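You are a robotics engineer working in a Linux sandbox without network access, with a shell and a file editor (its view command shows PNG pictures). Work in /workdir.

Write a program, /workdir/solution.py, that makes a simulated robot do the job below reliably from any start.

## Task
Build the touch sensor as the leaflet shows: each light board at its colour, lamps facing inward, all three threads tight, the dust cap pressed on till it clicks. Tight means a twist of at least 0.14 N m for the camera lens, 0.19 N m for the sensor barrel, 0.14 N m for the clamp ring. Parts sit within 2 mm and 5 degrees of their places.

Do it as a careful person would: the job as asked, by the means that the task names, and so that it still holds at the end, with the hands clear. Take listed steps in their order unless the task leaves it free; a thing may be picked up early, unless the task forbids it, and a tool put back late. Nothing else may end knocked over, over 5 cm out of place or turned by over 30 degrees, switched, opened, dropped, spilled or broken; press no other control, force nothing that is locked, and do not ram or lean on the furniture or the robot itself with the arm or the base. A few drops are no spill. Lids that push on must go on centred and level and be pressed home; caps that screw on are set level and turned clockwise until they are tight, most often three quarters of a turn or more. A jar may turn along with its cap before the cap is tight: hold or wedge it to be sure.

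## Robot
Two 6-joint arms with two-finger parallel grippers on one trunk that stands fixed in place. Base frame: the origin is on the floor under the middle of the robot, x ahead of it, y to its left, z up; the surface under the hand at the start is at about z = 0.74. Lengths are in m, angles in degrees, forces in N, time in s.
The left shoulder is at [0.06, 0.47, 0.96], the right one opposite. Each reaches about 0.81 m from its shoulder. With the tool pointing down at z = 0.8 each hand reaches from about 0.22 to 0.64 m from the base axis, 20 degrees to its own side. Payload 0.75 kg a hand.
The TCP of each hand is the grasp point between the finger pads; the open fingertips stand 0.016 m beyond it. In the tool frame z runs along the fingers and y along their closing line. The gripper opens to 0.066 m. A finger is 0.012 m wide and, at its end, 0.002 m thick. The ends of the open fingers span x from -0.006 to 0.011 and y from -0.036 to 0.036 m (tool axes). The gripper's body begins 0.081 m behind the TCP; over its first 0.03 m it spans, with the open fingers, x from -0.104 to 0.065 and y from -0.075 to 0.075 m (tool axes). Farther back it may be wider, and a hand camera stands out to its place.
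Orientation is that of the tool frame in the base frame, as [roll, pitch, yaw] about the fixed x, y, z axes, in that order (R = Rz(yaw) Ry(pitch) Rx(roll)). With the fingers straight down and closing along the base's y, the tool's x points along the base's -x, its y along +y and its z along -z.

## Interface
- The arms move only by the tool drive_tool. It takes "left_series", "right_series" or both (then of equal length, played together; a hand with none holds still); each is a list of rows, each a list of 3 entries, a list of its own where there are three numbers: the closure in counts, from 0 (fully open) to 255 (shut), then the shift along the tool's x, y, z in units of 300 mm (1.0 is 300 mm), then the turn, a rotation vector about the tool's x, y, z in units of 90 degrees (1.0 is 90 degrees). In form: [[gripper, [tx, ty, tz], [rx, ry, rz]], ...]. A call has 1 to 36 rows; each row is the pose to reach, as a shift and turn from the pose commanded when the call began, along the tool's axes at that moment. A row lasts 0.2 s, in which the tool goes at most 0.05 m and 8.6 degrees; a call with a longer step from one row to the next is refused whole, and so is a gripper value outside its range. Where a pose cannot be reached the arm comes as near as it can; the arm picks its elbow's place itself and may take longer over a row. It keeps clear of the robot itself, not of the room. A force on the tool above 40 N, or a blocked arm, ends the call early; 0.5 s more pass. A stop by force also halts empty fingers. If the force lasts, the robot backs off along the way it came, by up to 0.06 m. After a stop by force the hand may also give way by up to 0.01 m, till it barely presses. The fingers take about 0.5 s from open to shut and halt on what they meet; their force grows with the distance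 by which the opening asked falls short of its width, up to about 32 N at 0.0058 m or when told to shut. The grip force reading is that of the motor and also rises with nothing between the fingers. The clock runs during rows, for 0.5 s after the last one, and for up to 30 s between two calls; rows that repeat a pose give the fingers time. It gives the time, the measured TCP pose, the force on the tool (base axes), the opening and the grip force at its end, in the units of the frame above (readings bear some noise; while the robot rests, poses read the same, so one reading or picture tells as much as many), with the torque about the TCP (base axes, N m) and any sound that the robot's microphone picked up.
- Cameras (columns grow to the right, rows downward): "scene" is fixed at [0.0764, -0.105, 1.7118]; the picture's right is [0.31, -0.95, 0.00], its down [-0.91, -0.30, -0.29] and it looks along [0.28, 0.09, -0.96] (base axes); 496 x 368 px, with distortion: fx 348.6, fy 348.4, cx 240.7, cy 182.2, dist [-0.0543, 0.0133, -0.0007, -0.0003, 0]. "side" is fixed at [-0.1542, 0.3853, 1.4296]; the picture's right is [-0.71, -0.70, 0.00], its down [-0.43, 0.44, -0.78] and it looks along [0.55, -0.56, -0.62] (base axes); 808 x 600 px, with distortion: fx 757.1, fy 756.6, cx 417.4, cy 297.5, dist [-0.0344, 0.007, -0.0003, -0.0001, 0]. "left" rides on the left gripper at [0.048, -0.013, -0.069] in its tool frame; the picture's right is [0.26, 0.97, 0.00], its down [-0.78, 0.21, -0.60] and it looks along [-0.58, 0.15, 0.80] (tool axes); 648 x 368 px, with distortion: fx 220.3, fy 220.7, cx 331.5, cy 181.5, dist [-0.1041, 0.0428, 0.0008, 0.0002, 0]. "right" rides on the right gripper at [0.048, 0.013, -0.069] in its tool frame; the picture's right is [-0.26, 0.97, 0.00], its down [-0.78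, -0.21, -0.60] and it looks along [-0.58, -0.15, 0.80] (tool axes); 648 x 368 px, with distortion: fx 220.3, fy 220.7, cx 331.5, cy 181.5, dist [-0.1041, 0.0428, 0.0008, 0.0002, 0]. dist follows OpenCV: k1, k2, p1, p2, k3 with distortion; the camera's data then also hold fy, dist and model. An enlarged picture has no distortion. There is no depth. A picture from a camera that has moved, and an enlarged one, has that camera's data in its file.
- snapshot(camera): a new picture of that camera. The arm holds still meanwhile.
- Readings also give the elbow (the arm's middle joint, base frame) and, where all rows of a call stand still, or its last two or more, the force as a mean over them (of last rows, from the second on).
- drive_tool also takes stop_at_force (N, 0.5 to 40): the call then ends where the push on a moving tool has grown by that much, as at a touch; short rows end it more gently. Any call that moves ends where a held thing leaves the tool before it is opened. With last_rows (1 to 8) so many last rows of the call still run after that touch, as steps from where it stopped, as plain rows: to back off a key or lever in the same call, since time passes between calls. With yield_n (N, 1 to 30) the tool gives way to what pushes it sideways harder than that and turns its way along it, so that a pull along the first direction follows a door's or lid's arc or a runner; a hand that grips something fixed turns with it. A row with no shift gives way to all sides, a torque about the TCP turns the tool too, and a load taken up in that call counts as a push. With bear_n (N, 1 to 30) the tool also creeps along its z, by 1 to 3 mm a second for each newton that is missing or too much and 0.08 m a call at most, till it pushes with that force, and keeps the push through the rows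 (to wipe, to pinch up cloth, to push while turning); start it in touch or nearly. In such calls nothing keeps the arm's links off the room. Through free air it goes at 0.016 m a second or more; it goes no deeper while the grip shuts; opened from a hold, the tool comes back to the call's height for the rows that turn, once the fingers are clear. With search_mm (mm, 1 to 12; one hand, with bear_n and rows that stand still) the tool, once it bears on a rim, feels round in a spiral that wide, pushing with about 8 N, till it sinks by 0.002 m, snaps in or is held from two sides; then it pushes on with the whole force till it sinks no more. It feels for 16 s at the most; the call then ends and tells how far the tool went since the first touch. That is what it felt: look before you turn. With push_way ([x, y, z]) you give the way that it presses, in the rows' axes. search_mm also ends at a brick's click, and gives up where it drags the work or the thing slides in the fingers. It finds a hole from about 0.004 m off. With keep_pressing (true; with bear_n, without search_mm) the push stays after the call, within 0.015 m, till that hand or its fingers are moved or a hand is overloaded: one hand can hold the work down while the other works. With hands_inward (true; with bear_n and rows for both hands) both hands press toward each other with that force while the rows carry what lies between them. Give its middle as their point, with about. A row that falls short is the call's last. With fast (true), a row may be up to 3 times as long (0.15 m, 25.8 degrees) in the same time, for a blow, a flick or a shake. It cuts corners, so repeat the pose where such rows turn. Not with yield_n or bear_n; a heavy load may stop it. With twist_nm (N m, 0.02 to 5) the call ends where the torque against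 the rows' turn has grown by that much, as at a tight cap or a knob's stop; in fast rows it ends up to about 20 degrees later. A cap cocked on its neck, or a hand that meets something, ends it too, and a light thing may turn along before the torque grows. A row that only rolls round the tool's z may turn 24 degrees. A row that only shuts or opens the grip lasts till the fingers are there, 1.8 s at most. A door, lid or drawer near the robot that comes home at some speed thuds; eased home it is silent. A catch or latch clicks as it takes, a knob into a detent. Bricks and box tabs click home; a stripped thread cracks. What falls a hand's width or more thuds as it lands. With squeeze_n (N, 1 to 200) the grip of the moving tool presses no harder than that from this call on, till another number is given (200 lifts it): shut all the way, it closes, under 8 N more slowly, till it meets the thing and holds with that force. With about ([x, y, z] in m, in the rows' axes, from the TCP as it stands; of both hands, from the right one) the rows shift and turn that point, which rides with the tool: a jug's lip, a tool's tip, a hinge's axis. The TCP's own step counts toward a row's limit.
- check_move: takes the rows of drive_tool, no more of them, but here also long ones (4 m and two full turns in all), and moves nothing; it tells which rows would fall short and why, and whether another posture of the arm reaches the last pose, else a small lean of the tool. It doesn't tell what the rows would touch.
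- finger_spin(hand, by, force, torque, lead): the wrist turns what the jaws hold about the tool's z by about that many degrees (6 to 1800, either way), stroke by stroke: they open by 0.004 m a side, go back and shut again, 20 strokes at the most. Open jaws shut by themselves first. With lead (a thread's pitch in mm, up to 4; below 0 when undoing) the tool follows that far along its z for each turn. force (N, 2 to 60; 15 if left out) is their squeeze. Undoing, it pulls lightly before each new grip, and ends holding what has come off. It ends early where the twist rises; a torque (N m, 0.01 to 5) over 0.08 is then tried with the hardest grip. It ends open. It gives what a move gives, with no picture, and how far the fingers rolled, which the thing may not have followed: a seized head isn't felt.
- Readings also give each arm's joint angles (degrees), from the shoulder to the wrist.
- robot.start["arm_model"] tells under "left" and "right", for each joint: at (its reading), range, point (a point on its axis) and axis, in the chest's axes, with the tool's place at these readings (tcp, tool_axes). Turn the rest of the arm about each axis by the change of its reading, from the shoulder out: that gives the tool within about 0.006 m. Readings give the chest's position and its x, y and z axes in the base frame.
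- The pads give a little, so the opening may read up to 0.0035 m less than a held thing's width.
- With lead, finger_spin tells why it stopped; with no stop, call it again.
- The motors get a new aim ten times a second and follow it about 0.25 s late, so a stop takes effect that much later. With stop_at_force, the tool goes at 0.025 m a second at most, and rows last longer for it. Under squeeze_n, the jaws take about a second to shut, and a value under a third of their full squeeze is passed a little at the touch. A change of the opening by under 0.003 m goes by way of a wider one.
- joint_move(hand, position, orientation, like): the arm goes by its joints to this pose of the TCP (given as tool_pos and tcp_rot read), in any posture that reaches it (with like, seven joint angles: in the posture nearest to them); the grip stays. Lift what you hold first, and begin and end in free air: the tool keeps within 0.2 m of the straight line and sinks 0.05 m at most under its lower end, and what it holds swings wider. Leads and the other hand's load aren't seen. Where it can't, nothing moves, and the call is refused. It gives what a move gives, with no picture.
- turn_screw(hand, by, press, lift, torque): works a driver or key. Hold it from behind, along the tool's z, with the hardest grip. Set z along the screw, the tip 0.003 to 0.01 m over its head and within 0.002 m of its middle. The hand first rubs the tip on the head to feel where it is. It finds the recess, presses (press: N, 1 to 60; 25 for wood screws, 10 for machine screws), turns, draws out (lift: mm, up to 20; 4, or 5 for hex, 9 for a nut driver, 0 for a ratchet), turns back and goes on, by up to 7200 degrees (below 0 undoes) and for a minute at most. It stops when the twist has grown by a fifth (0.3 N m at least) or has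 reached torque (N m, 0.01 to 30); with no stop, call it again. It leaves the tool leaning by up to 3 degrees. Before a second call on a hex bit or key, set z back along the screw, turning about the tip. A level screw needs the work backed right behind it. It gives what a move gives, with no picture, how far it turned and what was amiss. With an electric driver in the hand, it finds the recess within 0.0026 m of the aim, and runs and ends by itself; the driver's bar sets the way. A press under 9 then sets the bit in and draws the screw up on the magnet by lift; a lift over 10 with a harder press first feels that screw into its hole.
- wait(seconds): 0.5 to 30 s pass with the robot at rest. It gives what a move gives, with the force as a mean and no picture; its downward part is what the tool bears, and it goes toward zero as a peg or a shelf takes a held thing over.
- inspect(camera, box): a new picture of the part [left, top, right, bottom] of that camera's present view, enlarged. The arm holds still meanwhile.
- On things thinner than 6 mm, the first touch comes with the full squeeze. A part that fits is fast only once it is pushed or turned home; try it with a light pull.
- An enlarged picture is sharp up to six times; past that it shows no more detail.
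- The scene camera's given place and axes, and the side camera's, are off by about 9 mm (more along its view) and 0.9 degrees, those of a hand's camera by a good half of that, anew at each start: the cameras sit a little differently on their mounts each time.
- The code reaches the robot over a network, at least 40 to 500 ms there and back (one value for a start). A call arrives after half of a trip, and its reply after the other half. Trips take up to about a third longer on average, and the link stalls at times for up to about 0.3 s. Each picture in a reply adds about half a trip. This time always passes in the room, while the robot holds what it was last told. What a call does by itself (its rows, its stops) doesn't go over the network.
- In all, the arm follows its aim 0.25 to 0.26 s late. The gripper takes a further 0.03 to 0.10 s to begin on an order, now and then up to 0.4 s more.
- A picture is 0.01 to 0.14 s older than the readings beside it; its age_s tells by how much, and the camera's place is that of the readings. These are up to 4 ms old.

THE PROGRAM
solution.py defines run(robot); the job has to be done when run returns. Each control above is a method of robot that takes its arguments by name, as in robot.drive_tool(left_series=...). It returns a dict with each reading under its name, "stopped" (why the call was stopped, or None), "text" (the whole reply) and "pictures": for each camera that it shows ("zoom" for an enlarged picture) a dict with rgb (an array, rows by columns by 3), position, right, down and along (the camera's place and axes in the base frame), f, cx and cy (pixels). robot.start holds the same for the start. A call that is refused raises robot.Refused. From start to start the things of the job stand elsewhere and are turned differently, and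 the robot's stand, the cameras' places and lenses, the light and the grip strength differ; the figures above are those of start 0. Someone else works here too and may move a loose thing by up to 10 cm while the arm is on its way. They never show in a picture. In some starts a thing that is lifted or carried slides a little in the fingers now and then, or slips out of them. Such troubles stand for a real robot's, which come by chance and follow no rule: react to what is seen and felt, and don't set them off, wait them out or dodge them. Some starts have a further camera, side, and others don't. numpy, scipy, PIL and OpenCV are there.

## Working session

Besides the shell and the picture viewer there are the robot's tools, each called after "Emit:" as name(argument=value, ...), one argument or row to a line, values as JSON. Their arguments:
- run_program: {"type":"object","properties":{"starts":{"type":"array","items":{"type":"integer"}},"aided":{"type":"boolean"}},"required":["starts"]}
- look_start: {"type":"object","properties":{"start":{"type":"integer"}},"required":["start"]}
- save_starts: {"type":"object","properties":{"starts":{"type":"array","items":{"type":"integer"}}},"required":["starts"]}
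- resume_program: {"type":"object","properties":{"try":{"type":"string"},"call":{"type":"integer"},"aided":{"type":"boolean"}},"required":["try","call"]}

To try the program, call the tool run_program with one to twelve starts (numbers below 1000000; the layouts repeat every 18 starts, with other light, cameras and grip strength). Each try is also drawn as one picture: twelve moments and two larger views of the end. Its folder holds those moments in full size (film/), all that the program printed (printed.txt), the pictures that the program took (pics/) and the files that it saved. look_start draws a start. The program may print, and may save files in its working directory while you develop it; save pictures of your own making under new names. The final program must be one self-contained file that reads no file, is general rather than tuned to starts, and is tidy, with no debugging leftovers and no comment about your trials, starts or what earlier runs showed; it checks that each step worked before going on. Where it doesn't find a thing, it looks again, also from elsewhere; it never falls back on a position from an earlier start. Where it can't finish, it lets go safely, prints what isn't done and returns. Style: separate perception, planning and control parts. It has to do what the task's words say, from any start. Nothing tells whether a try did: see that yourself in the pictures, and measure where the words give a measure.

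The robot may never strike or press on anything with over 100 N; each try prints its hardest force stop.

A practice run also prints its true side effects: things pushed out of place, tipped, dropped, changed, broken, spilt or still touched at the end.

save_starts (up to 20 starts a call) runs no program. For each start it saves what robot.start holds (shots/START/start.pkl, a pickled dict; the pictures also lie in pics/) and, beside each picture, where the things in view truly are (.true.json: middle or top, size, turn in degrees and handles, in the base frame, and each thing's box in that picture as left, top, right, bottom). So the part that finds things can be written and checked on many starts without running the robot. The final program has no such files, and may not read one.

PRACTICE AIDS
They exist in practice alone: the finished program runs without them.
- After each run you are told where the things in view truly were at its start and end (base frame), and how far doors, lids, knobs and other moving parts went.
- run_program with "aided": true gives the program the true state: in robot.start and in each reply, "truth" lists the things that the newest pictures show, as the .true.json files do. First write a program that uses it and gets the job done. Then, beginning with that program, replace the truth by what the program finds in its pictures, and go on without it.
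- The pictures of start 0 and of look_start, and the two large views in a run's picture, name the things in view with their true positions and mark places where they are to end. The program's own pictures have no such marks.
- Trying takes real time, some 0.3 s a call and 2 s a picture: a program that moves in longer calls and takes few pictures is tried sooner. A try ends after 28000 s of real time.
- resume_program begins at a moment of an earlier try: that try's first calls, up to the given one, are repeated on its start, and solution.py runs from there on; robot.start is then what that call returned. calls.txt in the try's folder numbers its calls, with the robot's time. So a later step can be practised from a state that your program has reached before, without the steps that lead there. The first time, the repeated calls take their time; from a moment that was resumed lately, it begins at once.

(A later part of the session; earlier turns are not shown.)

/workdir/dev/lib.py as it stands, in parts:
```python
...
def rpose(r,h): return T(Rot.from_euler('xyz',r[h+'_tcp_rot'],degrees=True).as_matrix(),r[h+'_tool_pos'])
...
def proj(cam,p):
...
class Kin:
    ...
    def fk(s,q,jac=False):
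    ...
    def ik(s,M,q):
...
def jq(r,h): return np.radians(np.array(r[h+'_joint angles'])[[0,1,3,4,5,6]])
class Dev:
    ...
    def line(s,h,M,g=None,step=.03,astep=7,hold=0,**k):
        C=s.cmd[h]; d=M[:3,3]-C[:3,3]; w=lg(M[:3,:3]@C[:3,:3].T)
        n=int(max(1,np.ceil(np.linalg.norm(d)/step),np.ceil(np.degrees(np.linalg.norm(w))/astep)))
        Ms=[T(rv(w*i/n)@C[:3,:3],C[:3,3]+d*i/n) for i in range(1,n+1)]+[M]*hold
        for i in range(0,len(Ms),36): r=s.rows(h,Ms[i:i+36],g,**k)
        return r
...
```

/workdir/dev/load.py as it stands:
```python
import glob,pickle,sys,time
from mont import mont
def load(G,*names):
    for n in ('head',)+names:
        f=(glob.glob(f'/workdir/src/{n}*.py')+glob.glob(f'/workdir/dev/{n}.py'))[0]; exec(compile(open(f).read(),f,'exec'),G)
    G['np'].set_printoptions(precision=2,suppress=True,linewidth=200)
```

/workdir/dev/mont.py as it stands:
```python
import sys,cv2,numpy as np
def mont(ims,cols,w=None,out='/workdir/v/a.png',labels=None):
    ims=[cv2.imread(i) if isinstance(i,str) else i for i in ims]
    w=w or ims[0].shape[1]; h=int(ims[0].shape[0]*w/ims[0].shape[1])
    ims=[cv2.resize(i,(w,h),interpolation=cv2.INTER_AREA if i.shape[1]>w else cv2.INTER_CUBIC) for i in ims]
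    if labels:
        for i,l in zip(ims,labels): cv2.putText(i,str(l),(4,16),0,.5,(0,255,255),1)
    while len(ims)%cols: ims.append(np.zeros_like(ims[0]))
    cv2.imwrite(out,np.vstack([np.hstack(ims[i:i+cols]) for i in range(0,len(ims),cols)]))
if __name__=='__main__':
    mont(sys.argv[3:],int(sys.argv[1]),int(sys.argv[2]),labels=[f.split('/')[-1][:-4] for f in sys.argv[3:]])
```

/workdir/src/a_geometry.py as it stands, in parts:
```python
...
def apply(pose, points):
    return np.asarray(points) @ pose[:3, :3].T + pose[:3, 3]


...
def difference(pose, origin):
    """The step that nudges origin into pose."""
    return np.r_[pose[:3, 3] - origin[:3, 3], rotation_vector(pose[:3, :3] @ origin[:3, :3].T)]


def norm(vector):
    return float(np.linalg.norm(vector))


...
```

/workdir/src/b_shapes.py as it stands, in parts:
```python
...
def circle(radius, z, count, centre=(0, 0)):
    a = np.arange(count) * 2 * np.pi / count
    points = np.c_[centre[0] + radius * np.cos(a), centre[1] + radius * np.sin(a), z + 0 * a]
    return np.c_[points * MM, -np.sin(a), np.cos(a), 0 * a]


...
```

View /workdir/start0/pics/000_side.png

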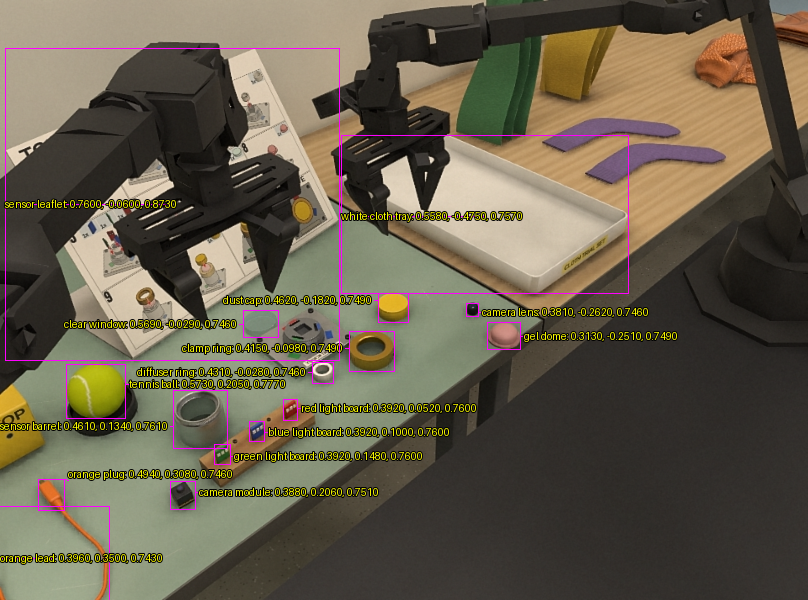

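```bash
cd /workdir; python3 dev/mont.py 3 432 runs/003_start0/side_*.png; cp v/a.png v/b.png; python3 dev/mont.py 2 640 runs/002_start0/pics/00[4568]_zoom.png runs/002_start0/pics/009_zoom.png runs/002_start0/pics/010_zoom.png
```

```text
(no output)
```

View /workdir/v/b.png

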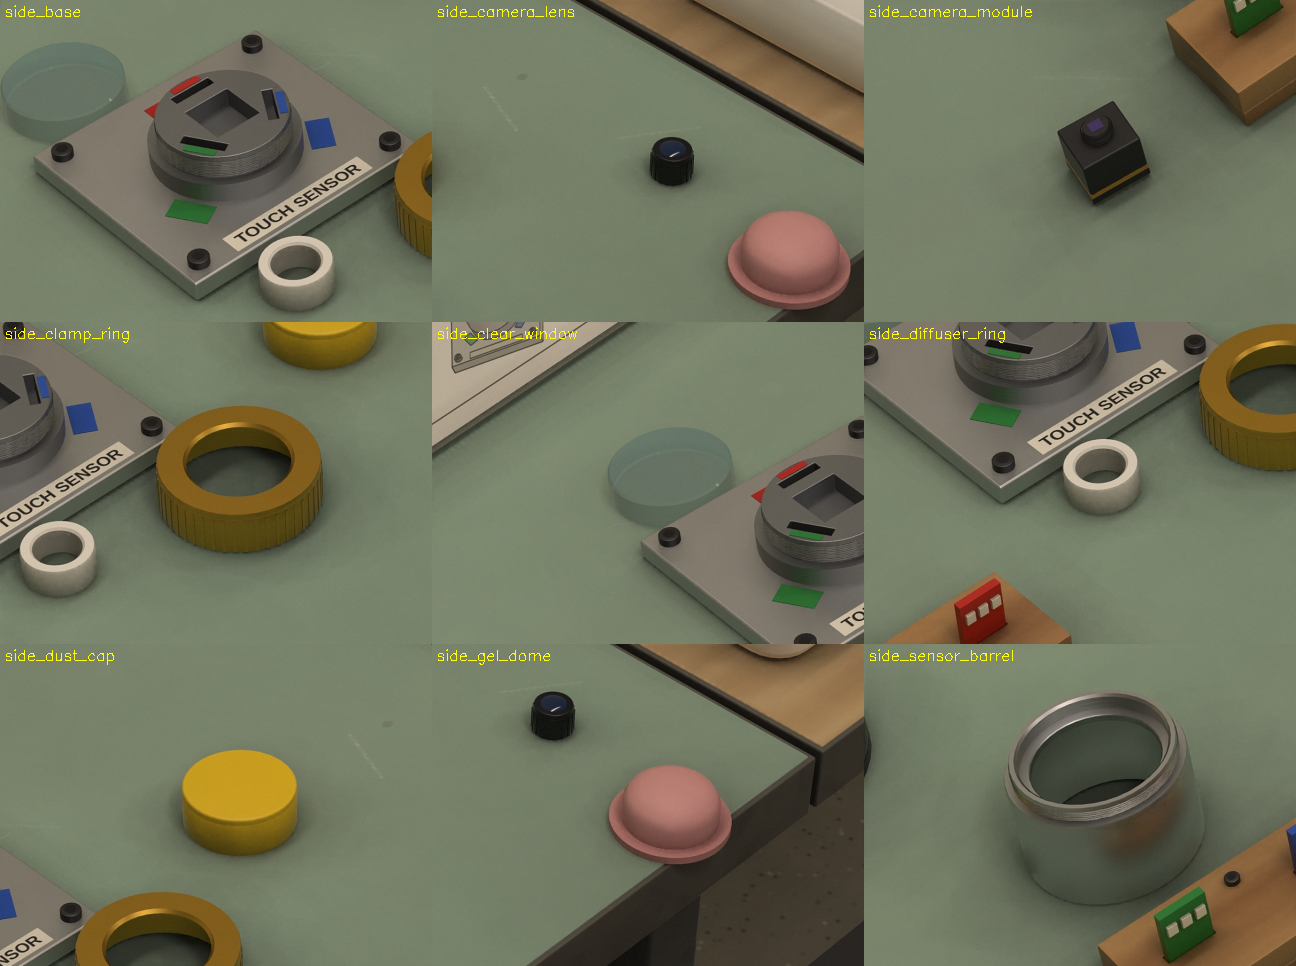

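View /workdir/v/a.png

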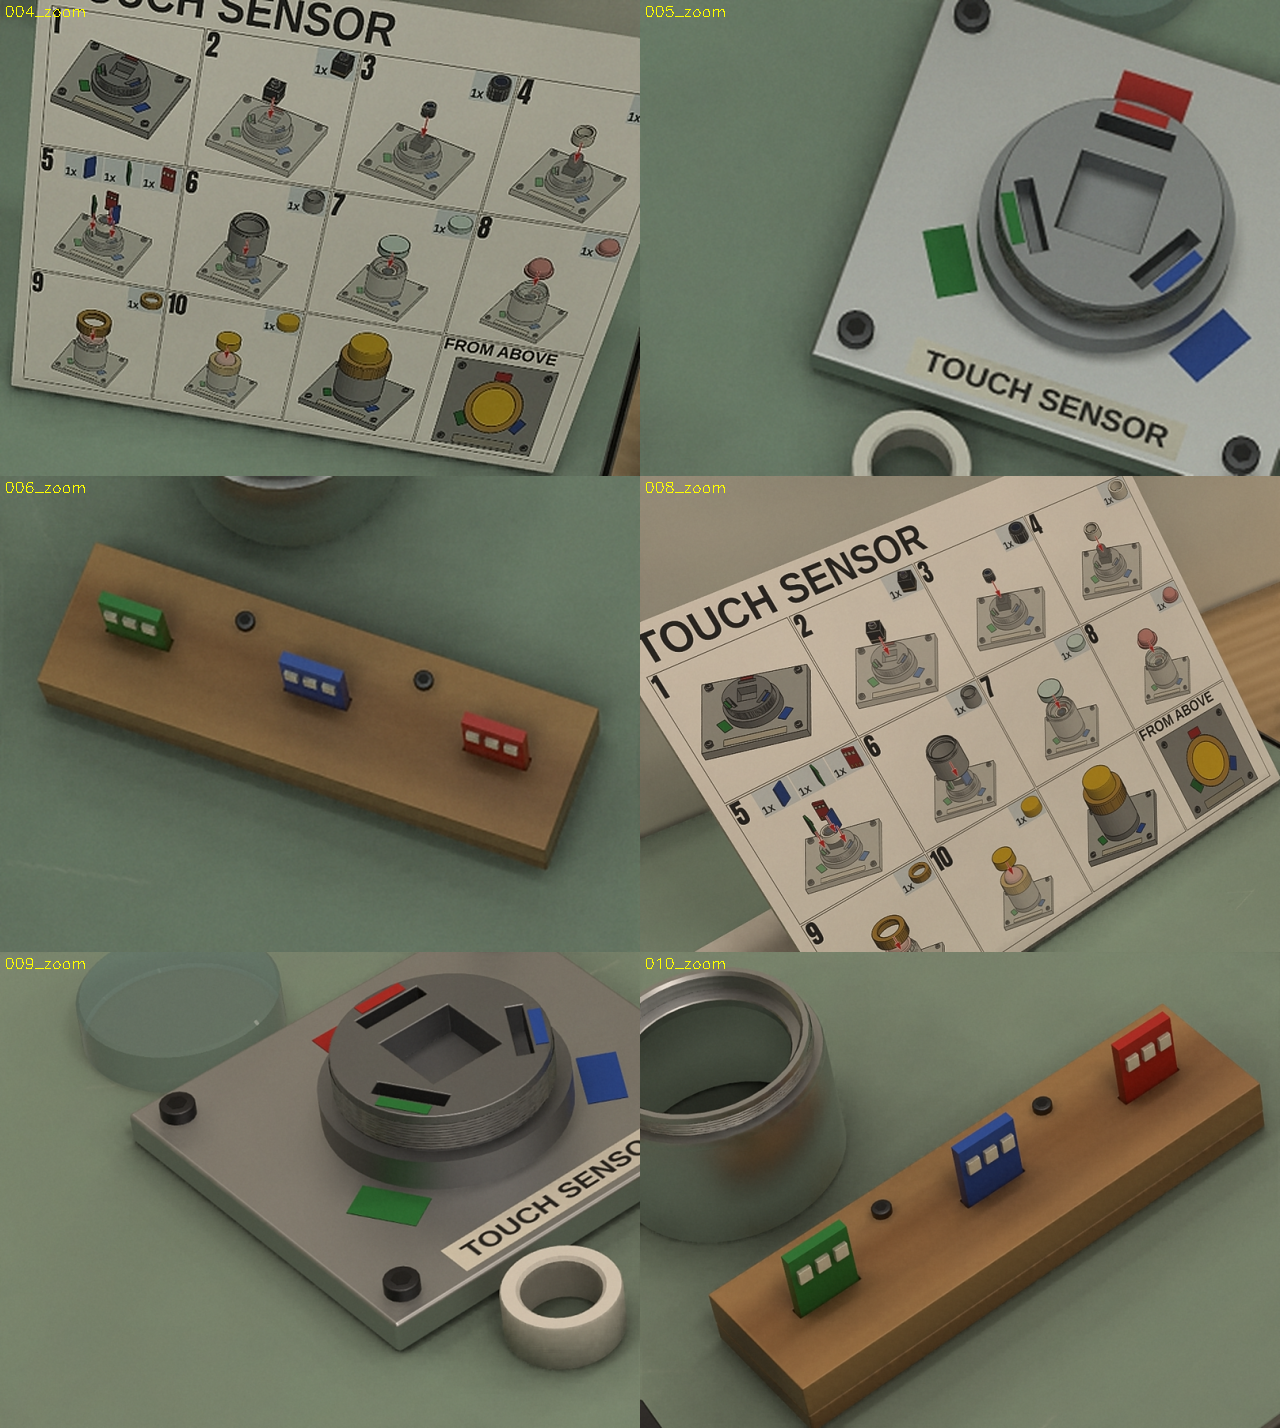

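```bash
cd /workdir; cat > /tmp/d.py <<'E'
import sys; sys.path.insert(0,'/workdir/dev')
from load import *; load(globals(),'a_')
import lib
s0=pickle.load(open('shots/12/start.pkl','rb'))
print(s0['arm_model']['left'])
for st in (12,13,15):
    s0=pickle.load(open(f'shots/{st}/start.pkl','rb'))
    L=pickle.load(open(f'runs/006_start{st}/log.pkl','rb'))
    for h in('left','right'):
        K=lib.Kin(s0,h); D=[];X=[]
        for e in L:
            if e['what'] in('drive','jm') and e['h']==h:
                D.append(difference(lib.rpose(e['r'],h),K.fk(lib.jq(e['r'],h)))/([MM]*3+[DEG]*3))
            if e['what']=='zoom' and e['c']==h and e['tag']=='fingers': X.append(e['pics']['zoom']['position'])
        print(st,h,np.mean(D,0),np.std(D,0))
e=[e for e in L if e['what']=='drive'][3]; print(e['r']); 
e=[e for e in L if e['what']=='zoom'][-1]; print(e['r'],{k:(v.tolist() if hasattr(v,'tolist') else v) for k,v in e['pics']['zoom'].items() if k!='rgb'})
print({k:(v.tolist() if hasattr(v,'tolist') else v) for k,v in s0['pictures']['left'].items() if k!='rgb'})
E
python3 /tmp/d.py; cat runs/004_start0/solution.py | head -60
```

```text
{'at': [51.11, 13.33, 0.0, 85.44, -0.02, 82.04, 51.04], 'range': [[-175.0, 175.0], [-104.0, 70.0], [0.0, 0.0], [2.0, 178.0], [-175.0, 175.0], [-105.0, 126.0], [-175.0, 175.0]], 'point': [[0.06, 0.47, -0.048], [0.06, 0.47, 0.0], [0.06, 0.47, 0.0], [0.1398, 0.3711, 0.2782], [0.2639, 0.2172, 0.2477], [0.3259, 0.1403, 0.2325], [0.325, 0.1415, 0.1277]], 'axis': [[0.0, 0.0, -1.0], [0.7784, 0.6278, 0.0], [0.0, 0.0, 0.0], [0.7784, 0.6278, 0.0], [-0.6205, 0.7693, 0.1524], [0.7784, 0.6278, 0.0004], [0.0085, -0.0112, 0.9999]], 'slides': [False, False, False, False, False, False, False], 'tcp': [0.3243, 0.1425, 0.0328], 'tool_axes': [[-1.0, 0.0005, 0.0077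], [0.0006, 0.9999, 0.0112], [-0.0077, 0.0112, -0.9999]]}
12 left [ 0.24  0.03 -0.21  0.    0.02  0.01] [0.32 0.21 0.38 0.06 0.06 0.05]
12 right [0.13 0.   0.04 0.01 0.01 0.  ] [0.26 0.26 0.3  0.05 0.05 0.04]
13 left [ 0.13  0.06  0.12 -0.01 -0.01  0.01] [0.29 0.24 0.35 0.05 0.05 0.06]
13 right [ 0.02  0.02  0.05 -0.01  0.    0.01] [0.31 0.31 0.39 0.05 0.06 0.05]
15 left [ 0.05 -0.13 -0.06 -0.01 -0.    0.02] [0.32 0.24 0.35 0.04 0.05 0.05]
15 right [ 0.02 -0.03 -0.09 -0.01 -0.01  0.01] [0.27 0.27 0.31 0.05 0.04 0.05]
{'stopped': None, 'text': "t: 16.0\nleft_tool_pos: [0.3673, 0.0834, 0.8969]\nleft_tcp_rot: [-180.0, 18.9, 129.8]\nleft_wrist_force: [-5.7, 6.3, 1.1]\nleft_mean force: [-5.81, 7.65, 1.14]\nleft_ft_torque: [0.19, 0.07, -0.03]\nleft_grip_width: 0.0041\nleft_gripper_force: 0.0\nleft_joint angles: [51.8, 20.5, 0.0, 96.1, -0.8, 44.6, 1.9]\nleft_elbow: [0.16, 0.344, 1.2201]\nright_tool_pos: [0.3001, -0.5997, 1.0122]\nright_tcp_rot: [179.9, -1.6, 160.0]\nright_wrist_force: [7.3, -3.8, 0.4]\nright_mean force: [7.71, -3.69, 0.49]\nright_ft_torque: [0.11, 0.22, -0.01]\nright_grip_width: 0.066\nright_gripper_force: 0.0\nright_joint angles: [-28.3, -14.3, 0.0, 114.6, -0.1, 81.4, -8.3]\nright_elbow: [0.045, -0.462, 1.265]\nleft joints allow a turn about the tool's z of: [170.0, -170.0]\nchest position: [0.0, 0.0001, 0.9601]\nchest axes: [[1.0, 0.0, 0.0], [0.0, 1.0, 0.0], [0.0, 0.0, 1.0]]", 't': 16.0, 'left_tool_pos': [0.3673, 0.0834, 0.8969], 'left_tcp_rot': [-180.0, 18.9, 129.8], 'left_wrist_force': [-5.7, 6.3, 1.1], 'left_mean force': [-5.81, 7.65, 1.14], 'left_ft_torque': [0.19, 0.07, -0.03], 'left_grip_width': 0.0041, 'left_gripper_force': 0.0, 'left_joint angles': [51.8, 20.5, 0.0, 96.1, -0.8, 44.6, 1.9], 'left_elbow': [0.16, 0.344, 1.2201], 'right_tool_pos': [0.3001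, -0.5997, 1.0122], 'right_tcp_rot': [179.9, -1.6, 160.0], 'right_wrist_force': [7.3, -3.8, 0.4], 'right_mean force': [7.71, -3.69, 0.49], 'right_ft_torque': [0.11, 0.22, -0.01], 'right_grip_width': 0.066, 'right_gripper_force': 0.0, 'right_joint angles': [-28.3, -14.3, 0.0, 114.6, -0.1, 81.4, -8.3], 'right_elbow': [0.045, -0.462, 1.265], "left joints allow a turn about the tool's z of": [170.0, -170.0], 'chest position': [0.0, 0.0001, 0.9601], 'chest axes': [[1.0, 0.0, 0.0], [0.0, 1.0, 0.0], [0.0, 0.0, 1.0]], 'truth': [{'name': 'camera module', 'centre': [0.345, -0.119, 0.751], 'size': [0.018, 0.018, 0.022], 'yaw': 123.0, 'tilt': 0, 'foot_top_z': [0.74, 0.762]}, {'name': 'diffuser ring', 'centre': [0.29, 0.017, 0.746], 'size': [0.026, 0.026, 0.012], 'yaw': -93.0, 'tilt': 0, 'foot_top_z': [0.74, 0.752]}, {'name': 'red light board', 'centre': [0.342, 0.102, 0.76], 'size': [0.016, 0.004, 0.029], 'yaw': -90.0, 'tilt': 0, 'foot_top_z': [0.746, 0.775]}, {'name': 'green light board', 'centre': [0.342, 0.198, 0.76], 'size': [0.016, 0.004, 0.029], 'yaw': -90.0, 'tilt': 0, 'foot_top_z': [0.746, 0.775]}, {'name': 'blue light board', 'centre': [0.342, 0.15, 0.76], 'size': [0.016, 0.004, 0.029], 'yaw': -90.0, 'tilt': 0, 'foot_top_z': [0.746, 0.775]}, {'name': 'clear window', 'centre': [0.362, -0.001, 0.746], 'size': [0.046, 0.046, 0.012], 'yaw': 11.0, 'tilt': 0, 'foot_top_z': [0.74, 0.752]}, {'name': 'gel dome', 'centre': [0.373, -0.193, 0.749], 'size': [0.045, 0.045, 0.019], 'yaw': 127.0, 'tilt': 0, 'foot_top_z': [0.74, 0.759]}, {'name': 'camera lens', 'centre': [0.331, -0.063, 0.746], 'size': [0.016, 0.016, 0.012], 'yaw': -42.0, 'tilt': 0, 'foot_top_z': [0.74, 0.752]}, {'name': 'sensor barrel', 'centre': [0.342, 0.294, 0.761], 'size': [0.057, 0.057, 0.042], 'yaw': -47.0, 'tilt': 0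, 'foot_top_z': [0.74, 0.782]}, {'name': 'clamp ring', 'centre': [0.393, 0.097, 0.749], 'size': [0.059, 0.059, 0.018], 'yaw': 174.0, 'tilt': 0, 'foot_top_z': [0.74, 0.758]}, {'name': 'dust cap', 'centre': [0.412, -0.096, 0.749], 'size': [0.044, 0.044, 0.018], 'yaw': -173.0, 'tilt': 0, 'foot_top_z': [0.74, 0.757]}, {'name': 'tennis ball', 'centre': [0.523, 0.255, 0.777], 'size': [0.066, 0.066, 0.066], 'yaw': -90.0, 'tilt': 0, 'foot_top_z': [0.744, 0.81]}, {'name': 'orange plug', 'centre': [0.444, 0.358, 0.746], 'size': [0.013, 0.013, 0.052], 'yaw': -90.0, 'tilt': 90, 'foot_top_z': [0.74, 0.753]}, {'name': 'sensor leaflet', 'centre': [0.709, 0.006, 0.873], 'size': [0.42, 0.193, 0.265], 'yaw': -98.0, 'tilt': 0, 'foot_top_z': [0.74, 1.005]}, {'name': 'orange lead', 'centre': [0.346, 0.4, 0.743], 'corners': [[0.303, 0.437, 0.742], [0.298, 0.372, 0.742], [0.42, 0.358, 0.746], [0.42, 0.442, 0.746]], 'top_z': 0.746}, {'name': 'white cloth tray', 'centre': [0.508, -0.425, 0.757], 'size': [0.25, 0.44, 0.035], 'yaw': -90.0, 'tilt': 0, 'foot_top_z': [0.74, 0.775]}]}
{'stopped': None, 'text': '1.97 times; it has an f, cx and cy of its own', '1.97 times; it has an f, cx and cy of its own': '', 'truth': [{'name': 'camera module', 'centre': [0.345, -0.119, 0.751], 'size': [0.018, 0.018, 0.022], 'yaw': 123.0, 'tilt': 0, 'foot_top_z': [0.74, 0.762]}, {'name': 'diffuser ring', 'centre': [0.29, 0.017, 0.746], 'size': [0.026, 0.026, 0.012], 'yaw': -93.0, 'tilt': 0, 'foot_top_z': [0.74, 0.752]}, {'name': 'red light board', 'centre': [0.342, 0.102, 0.76], 'size': [0.016, 0.004, 0.029], 'yaw': -90.0, 'tilt': 0, 'foot_top_z': [0.746, 0.775]}, {'name': 'green light board', 'centre': [0.342, 0.198, 0.76], 'size': [0.016, 0.004, 0.029], 'yaw': -90.0, 'tilt': 0, 'foot_top_z': [0.746, 0.775]}, {'name':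 'blue light board', 'centre': [0.342, 0.15, 0.76], 'size': [0.016, 0.004, 0.029], 'yaw': -90.0, 'tilt': 0, 'foot_top_z': [0.746, 0.775]}, {'name': 'clear window', 'centre': [0.362, -0.001, 0.746], 'size': [0.046, 0.046, 0.012], 'yaw': 11.0, 'tilt': 0, 'foot_top_z': [0.74, 0.752]}, {'name': 'gel dome', 'centre': [0.373, -0.193, 0.749], 'size': [0.045, 0.045, 0.019], 'yaw': 127.0, 'tilt': 0, 'foot_top_z': [0.74, 0.759]}, {'name': 'camera lens', 'centre': [0.331, -0.063, 0.746], 'size': [0.016, 0.016, 0.012], 'yaw': -42.0, 'tilt': 0, 'foot_top_z': [0.74, 0.752]}, {'name': 'sensor barrel', 'centre': [0.342, 0.294, 0.761], 'size': [0.057, 0.057, 0.042], 'yaw': -47.0, 'tilt': 0, 'foot_top_z': [0.74, 0.782]}, {'name': 'clamp ring', 'centre': [0.393, 0.097, 0.749], 'size': [0.059, 0.059, 0.018], 'yaw': 174.0, 'tilt': 0, 'foot_top_z': [0.74, 0.758]}, {'name': 'dust cap', 'centre': [0.412, -0.096, 0.749], 'size': [0.044, 0.044, 0.018], 'yaw': -173.0, 'tilt': 0, 'foot_top_z': [0.74, 0.757]}, {'name': 'green lead', 'centre': [0.346, 0.543, 0.743], 'corners': [[0.308, 0.581, 0.742], [0.304, 0.507, 0.742], [0.42, 0.501, 0.747], [0.42, 0.585, 0.747]], 'top_z': 0.747}, {'name': 'sensor leaflet', 'centre': [0.709, 0.006, 0.873], 'size': [0.42, 0.193, 0.265], 'yaw': -98.0, 'tilt': 0, 'foot_top_z': [0.74, 1.005]}, {'name': 'green plug', 'centre': [0.445, 0.585, 0.747], 'size': [0.016, 0.014, 0.055], 'yaw': -90.0, 'tilt': 90, 'foot_top_z': [0.74, 0.754]}, {'name': 'white plug', 'centre': [0.444, 0.645, 0.746], 'size': [0.018, 0.012, 0.051], 'yaw': -90.0, 'tilt': 90, 'foot_top_z': [0.74, 0.752]}, {'name': 'green plug', 'centre': [0.445, 0.501, 0.747], 'size': [0.016, 0.014, 0.055], 'yaw': -90.0, 'tilt': 90, 'foot_top_z': [0.74, 0.754]}]} {'position': [0.3247, -0.0349, 0.8739], 'right': [0.1047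, 0.9906, 0.0882], 'down': [0.4435, -0.1258, 0.8874], 'along': [0.8901, -0.0538, -0.4526], 'f': 433.9, 'cx': 216.2, 'cy': 321.3, 'age_s': 0.032}
{'position': [0.3162, 0.1945, 1.0744], 'right': [-0.2542, 0.9671, 0.0128], 'down': [0.7826, 0.1979, 0.5901], 'along': [0.5682, 0.1599, -0.8072], 'f': 220.3, 'cx': 331.5, 'cy': 181.5, 'fy': 220.7, 'dist': [-0.1041, 0.0428, 0.0008, 0.0002, 0.0], 'model': 'radial', 'age_s': 0.02}
import sys; sys.path.insert(0,'/workdir/dev')
from lib import *
def zat(d,c,p,h,tag=''):
    cam=d.r.start['pictures'][c]
    u,v=proj(cam,p); H,W=cam['rgb'].shape[:2]
    k=max(cam['f']*h/np.linalg.norm(np.array(p)-cam['position']),W/12)
    return d.zoom(c,[max(0,u-k),max(0,v-k*H/W),min(W,u+k),min(H,v+k*H/W)],tag)
def run(robot):
    d=Dev(robot)
    try: go(d)
    finally: d.save()
def go(d):
    d.jm('left',T(lean_R(0,0),[.3,.45,1.05]))
    h='right'
    # gripper shape
    for az,l in ((45,0),(-45,0),(135,0)):
        P=np.array([.3,-.15,.9])
        d.line(h,T(lean_R(az,l),P))
        zat(d,'side',P+[0,0,.07],.17,'shape')
    d.line(h,T(lean_R(45,0),P))
    B=np.array([.5,-.05,.765])
    for az,l,dz in ((45,25,.08),(45,25,.04),(0,25,.04),(90,25,.04),(45,12,.04),(45,35,.04)):
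        d.line(h,T(lean_R(az,l),B+[0,0,dz]),hold=2)
        print(d.last['right_tool_pos'],d.last['right_tcp_rot'],d.last['right_joint angles'],d.last['right_wrist_force'])
        d.snap(h); d.zoom(h,[170,90,490,272])
    zat(d,'side',B+[0,0,.07],.17,'shape')
    d.line(h,T(lean_R(45,25),B+[0,0,.05]),hold=2)
    for ax in range(3):
        for sgn,n in ((1,10),(-1,20),(1,10)):
            for i in range(n):
                M=d.cmd[h].copy(); M[ax,3]+=sgn*.001
                d.rows(h,[M])
    for i in range(4): d.wait(2)
```

```bash
cd /workdir; cat > /tmp/d.py <<'E'
import sys; sys.path.insert(0,'/workdir/dev')
from load import *; load(globals(),'a_')
import lib
import matplotlib; matplotlib.use('Agg'); import matplotlib.pyplot as plt
fig,ax=plt.subplots(3,6,figsize=(16,9))
for row,st in enumerate((12,13,15)):
    s0=pickle.load(open(f'shots/{st}/start.pkl','rb'))
    L=pickle.load(open(f'runs/006_start{st}/log.pkl','rb'))
    for h,mk in(('left','o'),('right','x')):
        K=lib.Kin(s0,h); qp=None
        for e in L:
            if e['what'] in('drive','jm') and e['h']==h:
                q=K.ik(lib.rpose(e['r'],h),lib.jq(e['r'],h)); qc=K.ik(e['cmd'][h],q)
                if qp is not None:
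                    d=np.sign(qc-qp); M=K.fk(q); w=M[:3,3]-.2*M[:3,2]; r=norm((w-K.pt[1])[:2])
                    for j in range(6):
                        if abs(qc-qp)[j]>2*DEG: ax[row,j].plot(r if j<3 else np.degrees(np.arccos(-M[2,2])),(q-qc)[j]/DEG,mk,c='r' if d[j]>0 else 'b',ms=4)
                qp=qc
plt.tight_layout(); plt.savefig('v/a.png',dpi=80)
E
python3 /tmp/d.py
```

```text
Traceback (most recent call last):
  File "/tmp/d.py", line 4, in <module>
    import matplotlib; matplotlib.use('Agg'); import matplotlib.pyplot as plt
    ^^^^^^^^^^^^^^^^^
ModuleNotFoundError: No module named 'matplotlib'
```

View /workdir/v/a.png

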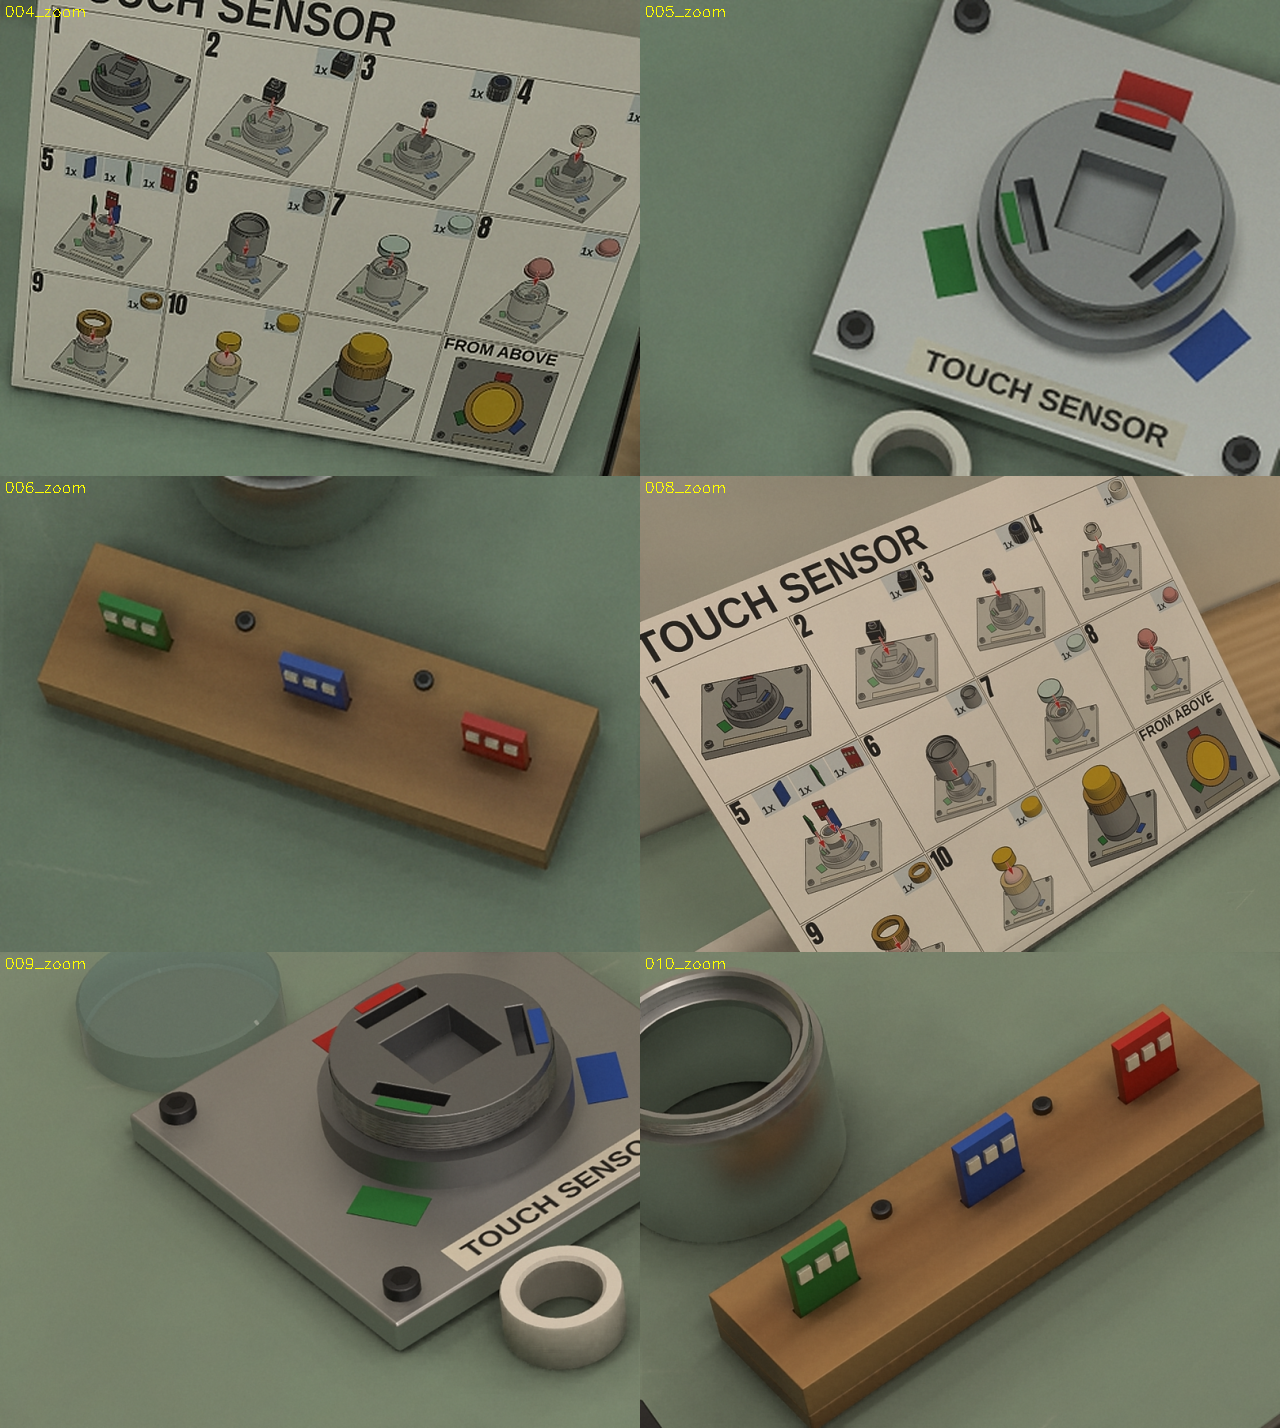

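```bash
cd /workdir; cat > dev/plot.py <<'E'
import numpy as np,cv2
COL=[(0,0,220),(220,0,0),(0,150,0),(0,140,255),(180,0,180),(120,120,0),(0,0,0),(128,128,128)]
def panel(series,title='',w=210,h=200,line=False):
    im=np.full((h,w,3),255,np.uint8); S=[np.array(s,float).reshape(-1,2) for s in series]; A=np.vstack(S)
    if len(A)==0: return im
    lo,hi=A.min(0),A.max(0); hi=np.maximum(hi,lo+1e-9)
    f=lambda p:np.c_[34+(p[:,0]-lo[0])/(hi[0]-lo[0])*(w-40),h-16-(p[:,1]-lo[1])/(hi[1]-lo[1])*(h-32)].astype(int)
    for t in np.linspace(0,1,5):
        y=int(h-16-t*(h-32)); cv2.line(im,(34,y),(w-6,y),(225,)*3); cv2.putText(im,'%.3g'%round(lo[1]+t*(hi[1]-lo[1]),2),(0,y+3),0,.3,(0,0,0))
    for t in (0,.5,1): cv2.putText(im,'%.3g'%(lo[0]+t*(hi[0]-lo[0])),(int(24+t*(w-52)),h-3),0,.3,(0,0,0))
    cv2.putText(im,title,(36,10),0,.35,(0,0,0))
    for s,c in zip(S,COL):
        P=f(s)
        for p in P: cv2.circle(im,tuple(int(x) for x in p),1 if line else 2,c,-1)
        if line and len(P)>1: cv2.polylines(im,[P.astype(np.int32)],False,c)
    return im
def grid(ps,cols,out='/workdir/v/a.png'):
    while len(ps)%cols: ps.append(np.full_like(ps[0],255))
    cv2.imwrite(out,np.vstack([np.hstack(ps[i:i+cols]) for i in range(0,len(ps),cols)]))
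E
cat > /tmp/d.py <<'E'
import sys; sys.path.insert(0,'/workdir/dev')
from load import *; load(globals(),'a_')
import lib
from plot import *
ps=[]
for row,st in enumerate((12,13,15)):
    s0=pickle.load(open(f'shots/{st}/start.pkl','rb'))
    L=pickle.load(open(f'runs/006_start{st}/log.pkl','rb'))
    S=[[[],[],[],[]] for j in range(6)]
    for k,h in enumerate(('left','right')):
        K=lib.Kin(s0,h); qp=None
        for e in L:
            if e['what'] in('drive','jm') and e['h']==h:
                q=K.ik(lib.rpose(e['r'],h),lib.jq(e['r'],h)); qc=K.ik(e['cmd'][h],q)
                if qp is not None:
                    d=np.sign(qc-qp); M=K.fk(q); w=M[:3,3]-.2*M[:3,2]; r=norm((w-K.pt[1])[:2])
                    for j in range(6):
                        if abs(qc-qp)[j]>2*DEG: S[j][2*k+int(d[j]<0)].append((r if j<3 else np.degrees(np.arccos(-M[2,2])),(q-qc)[j]/DEG))
                qp=qc
    ps+=[panel(s,f'{st} j{j}') for j,s in enumerate(S)]
grid(ps,6)
E
python3 /tmp/d.py
```

```text
(no output)
```

View /workdir/v/a.png

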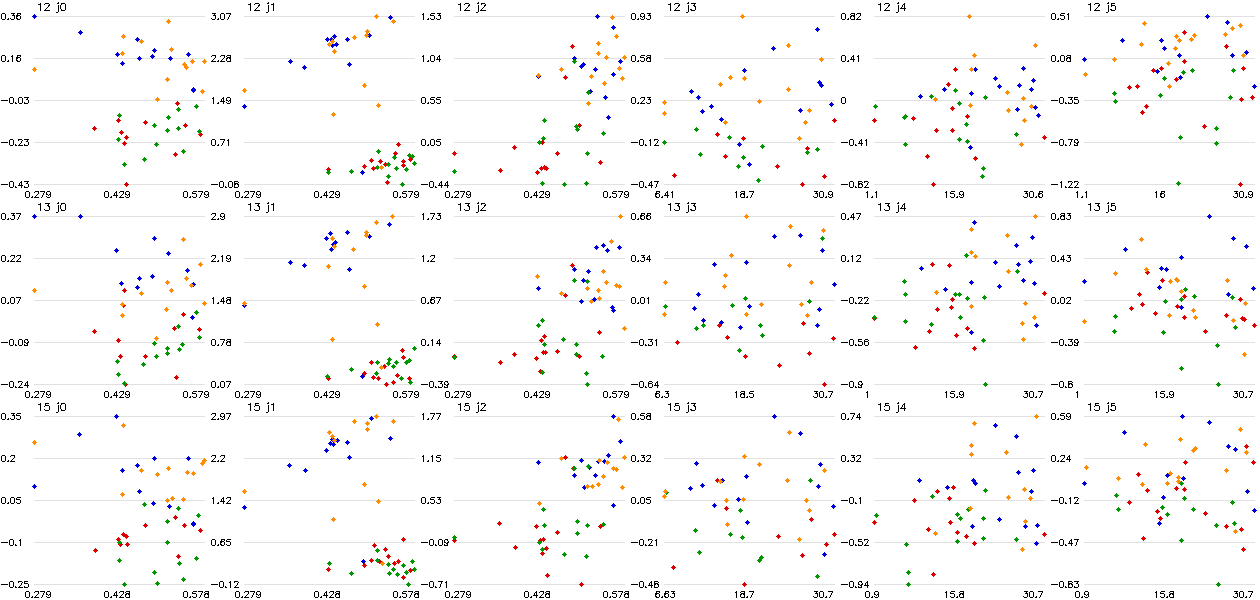

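```bash
cd /workdir; cat > /tmp/d.py <<'E'
import sys; sys.path.insert(0,'/workdir/dev')
from load import *; load(globals(),'a_')
import lib
from plot import *
s0=pickle.load(open(f'shots/0/start.pkl','rb'))
L=pickle.load(open(f'runs/004_start0/log.pkl','rb')); h='right'
K=lib.Kin(s0,h); Q=[];QC=[]
for e in L[-125:]:
    q=K.ik(lib.rpose(e['last'],h),lib.jq(e['last'],h)); Q.append(q); QC.append(K.ik(e['cmd'][h],q))
Q=np.array(Q)/DEG;QC=np.array(QC)/DEG; i=np.arange(len(Q))
grid([panel([np.c_[i,Q[:,j]-Q[0,j]],np.c_[i,QC[:,j]-Q[0,j]]],f'j{j}',420,300,True) for j in range(6)],3)
E
python3 /tmp/d.py
```

```text
(no output)
```

View /workdir/v/a.png

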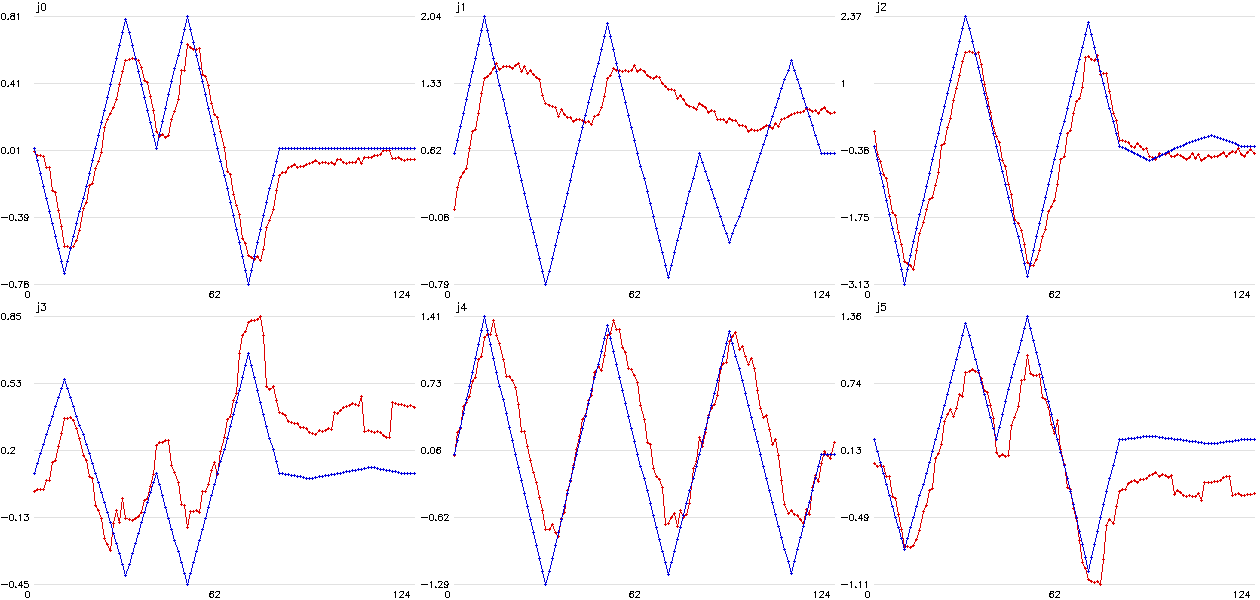

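```bash
cd /workdir; cat > /tmp/d.py <<'E'
import sys; sys.path.insert(0,'/workdir/dev')
from load import *; load(globals(),'a_')
import lib
L=pickle.load(open(f'runs/004_start0/log.pkl','rb')); ims=[]
for e in L:
    if e.get('tag')=='shape':
        c=e['pics']['zoom']; im=(255*(c['rgb'][:,:,::-1]/255.)**.55).astype(np.uint8).copy(); M=lib.rpose(e['last'],'right')
        def box(lo,hi,col):
            P=np.array([[x,y,z] for x in(lo[0],hi[0]) for y in(lo[1],hi[1]) for z in(lo[2],hi[2])]); U=lib.proj(c,apply(M,P)).astype(int)
            for a in range(8):
                for b in(1,2,4):
                    if not a&b: cv2.line(im,tuple(U[a]),tuple(U[a|b]),col,1)
        box((-.104,-.075,-.111),(.065,.075,-.081),(0,255,255))
        for p,col in(((0,0,0),(0,0,255)),((.048,.013,-.069),(0,255,0))): cv2.circle(im,tuple(lib.proj(c,apply(M,p)).astype(int)),4,col,-1)
        ims.append(im)
mont(ims,2,648)
E
python3 /tmp/d.py
```

```text
(no output)
```

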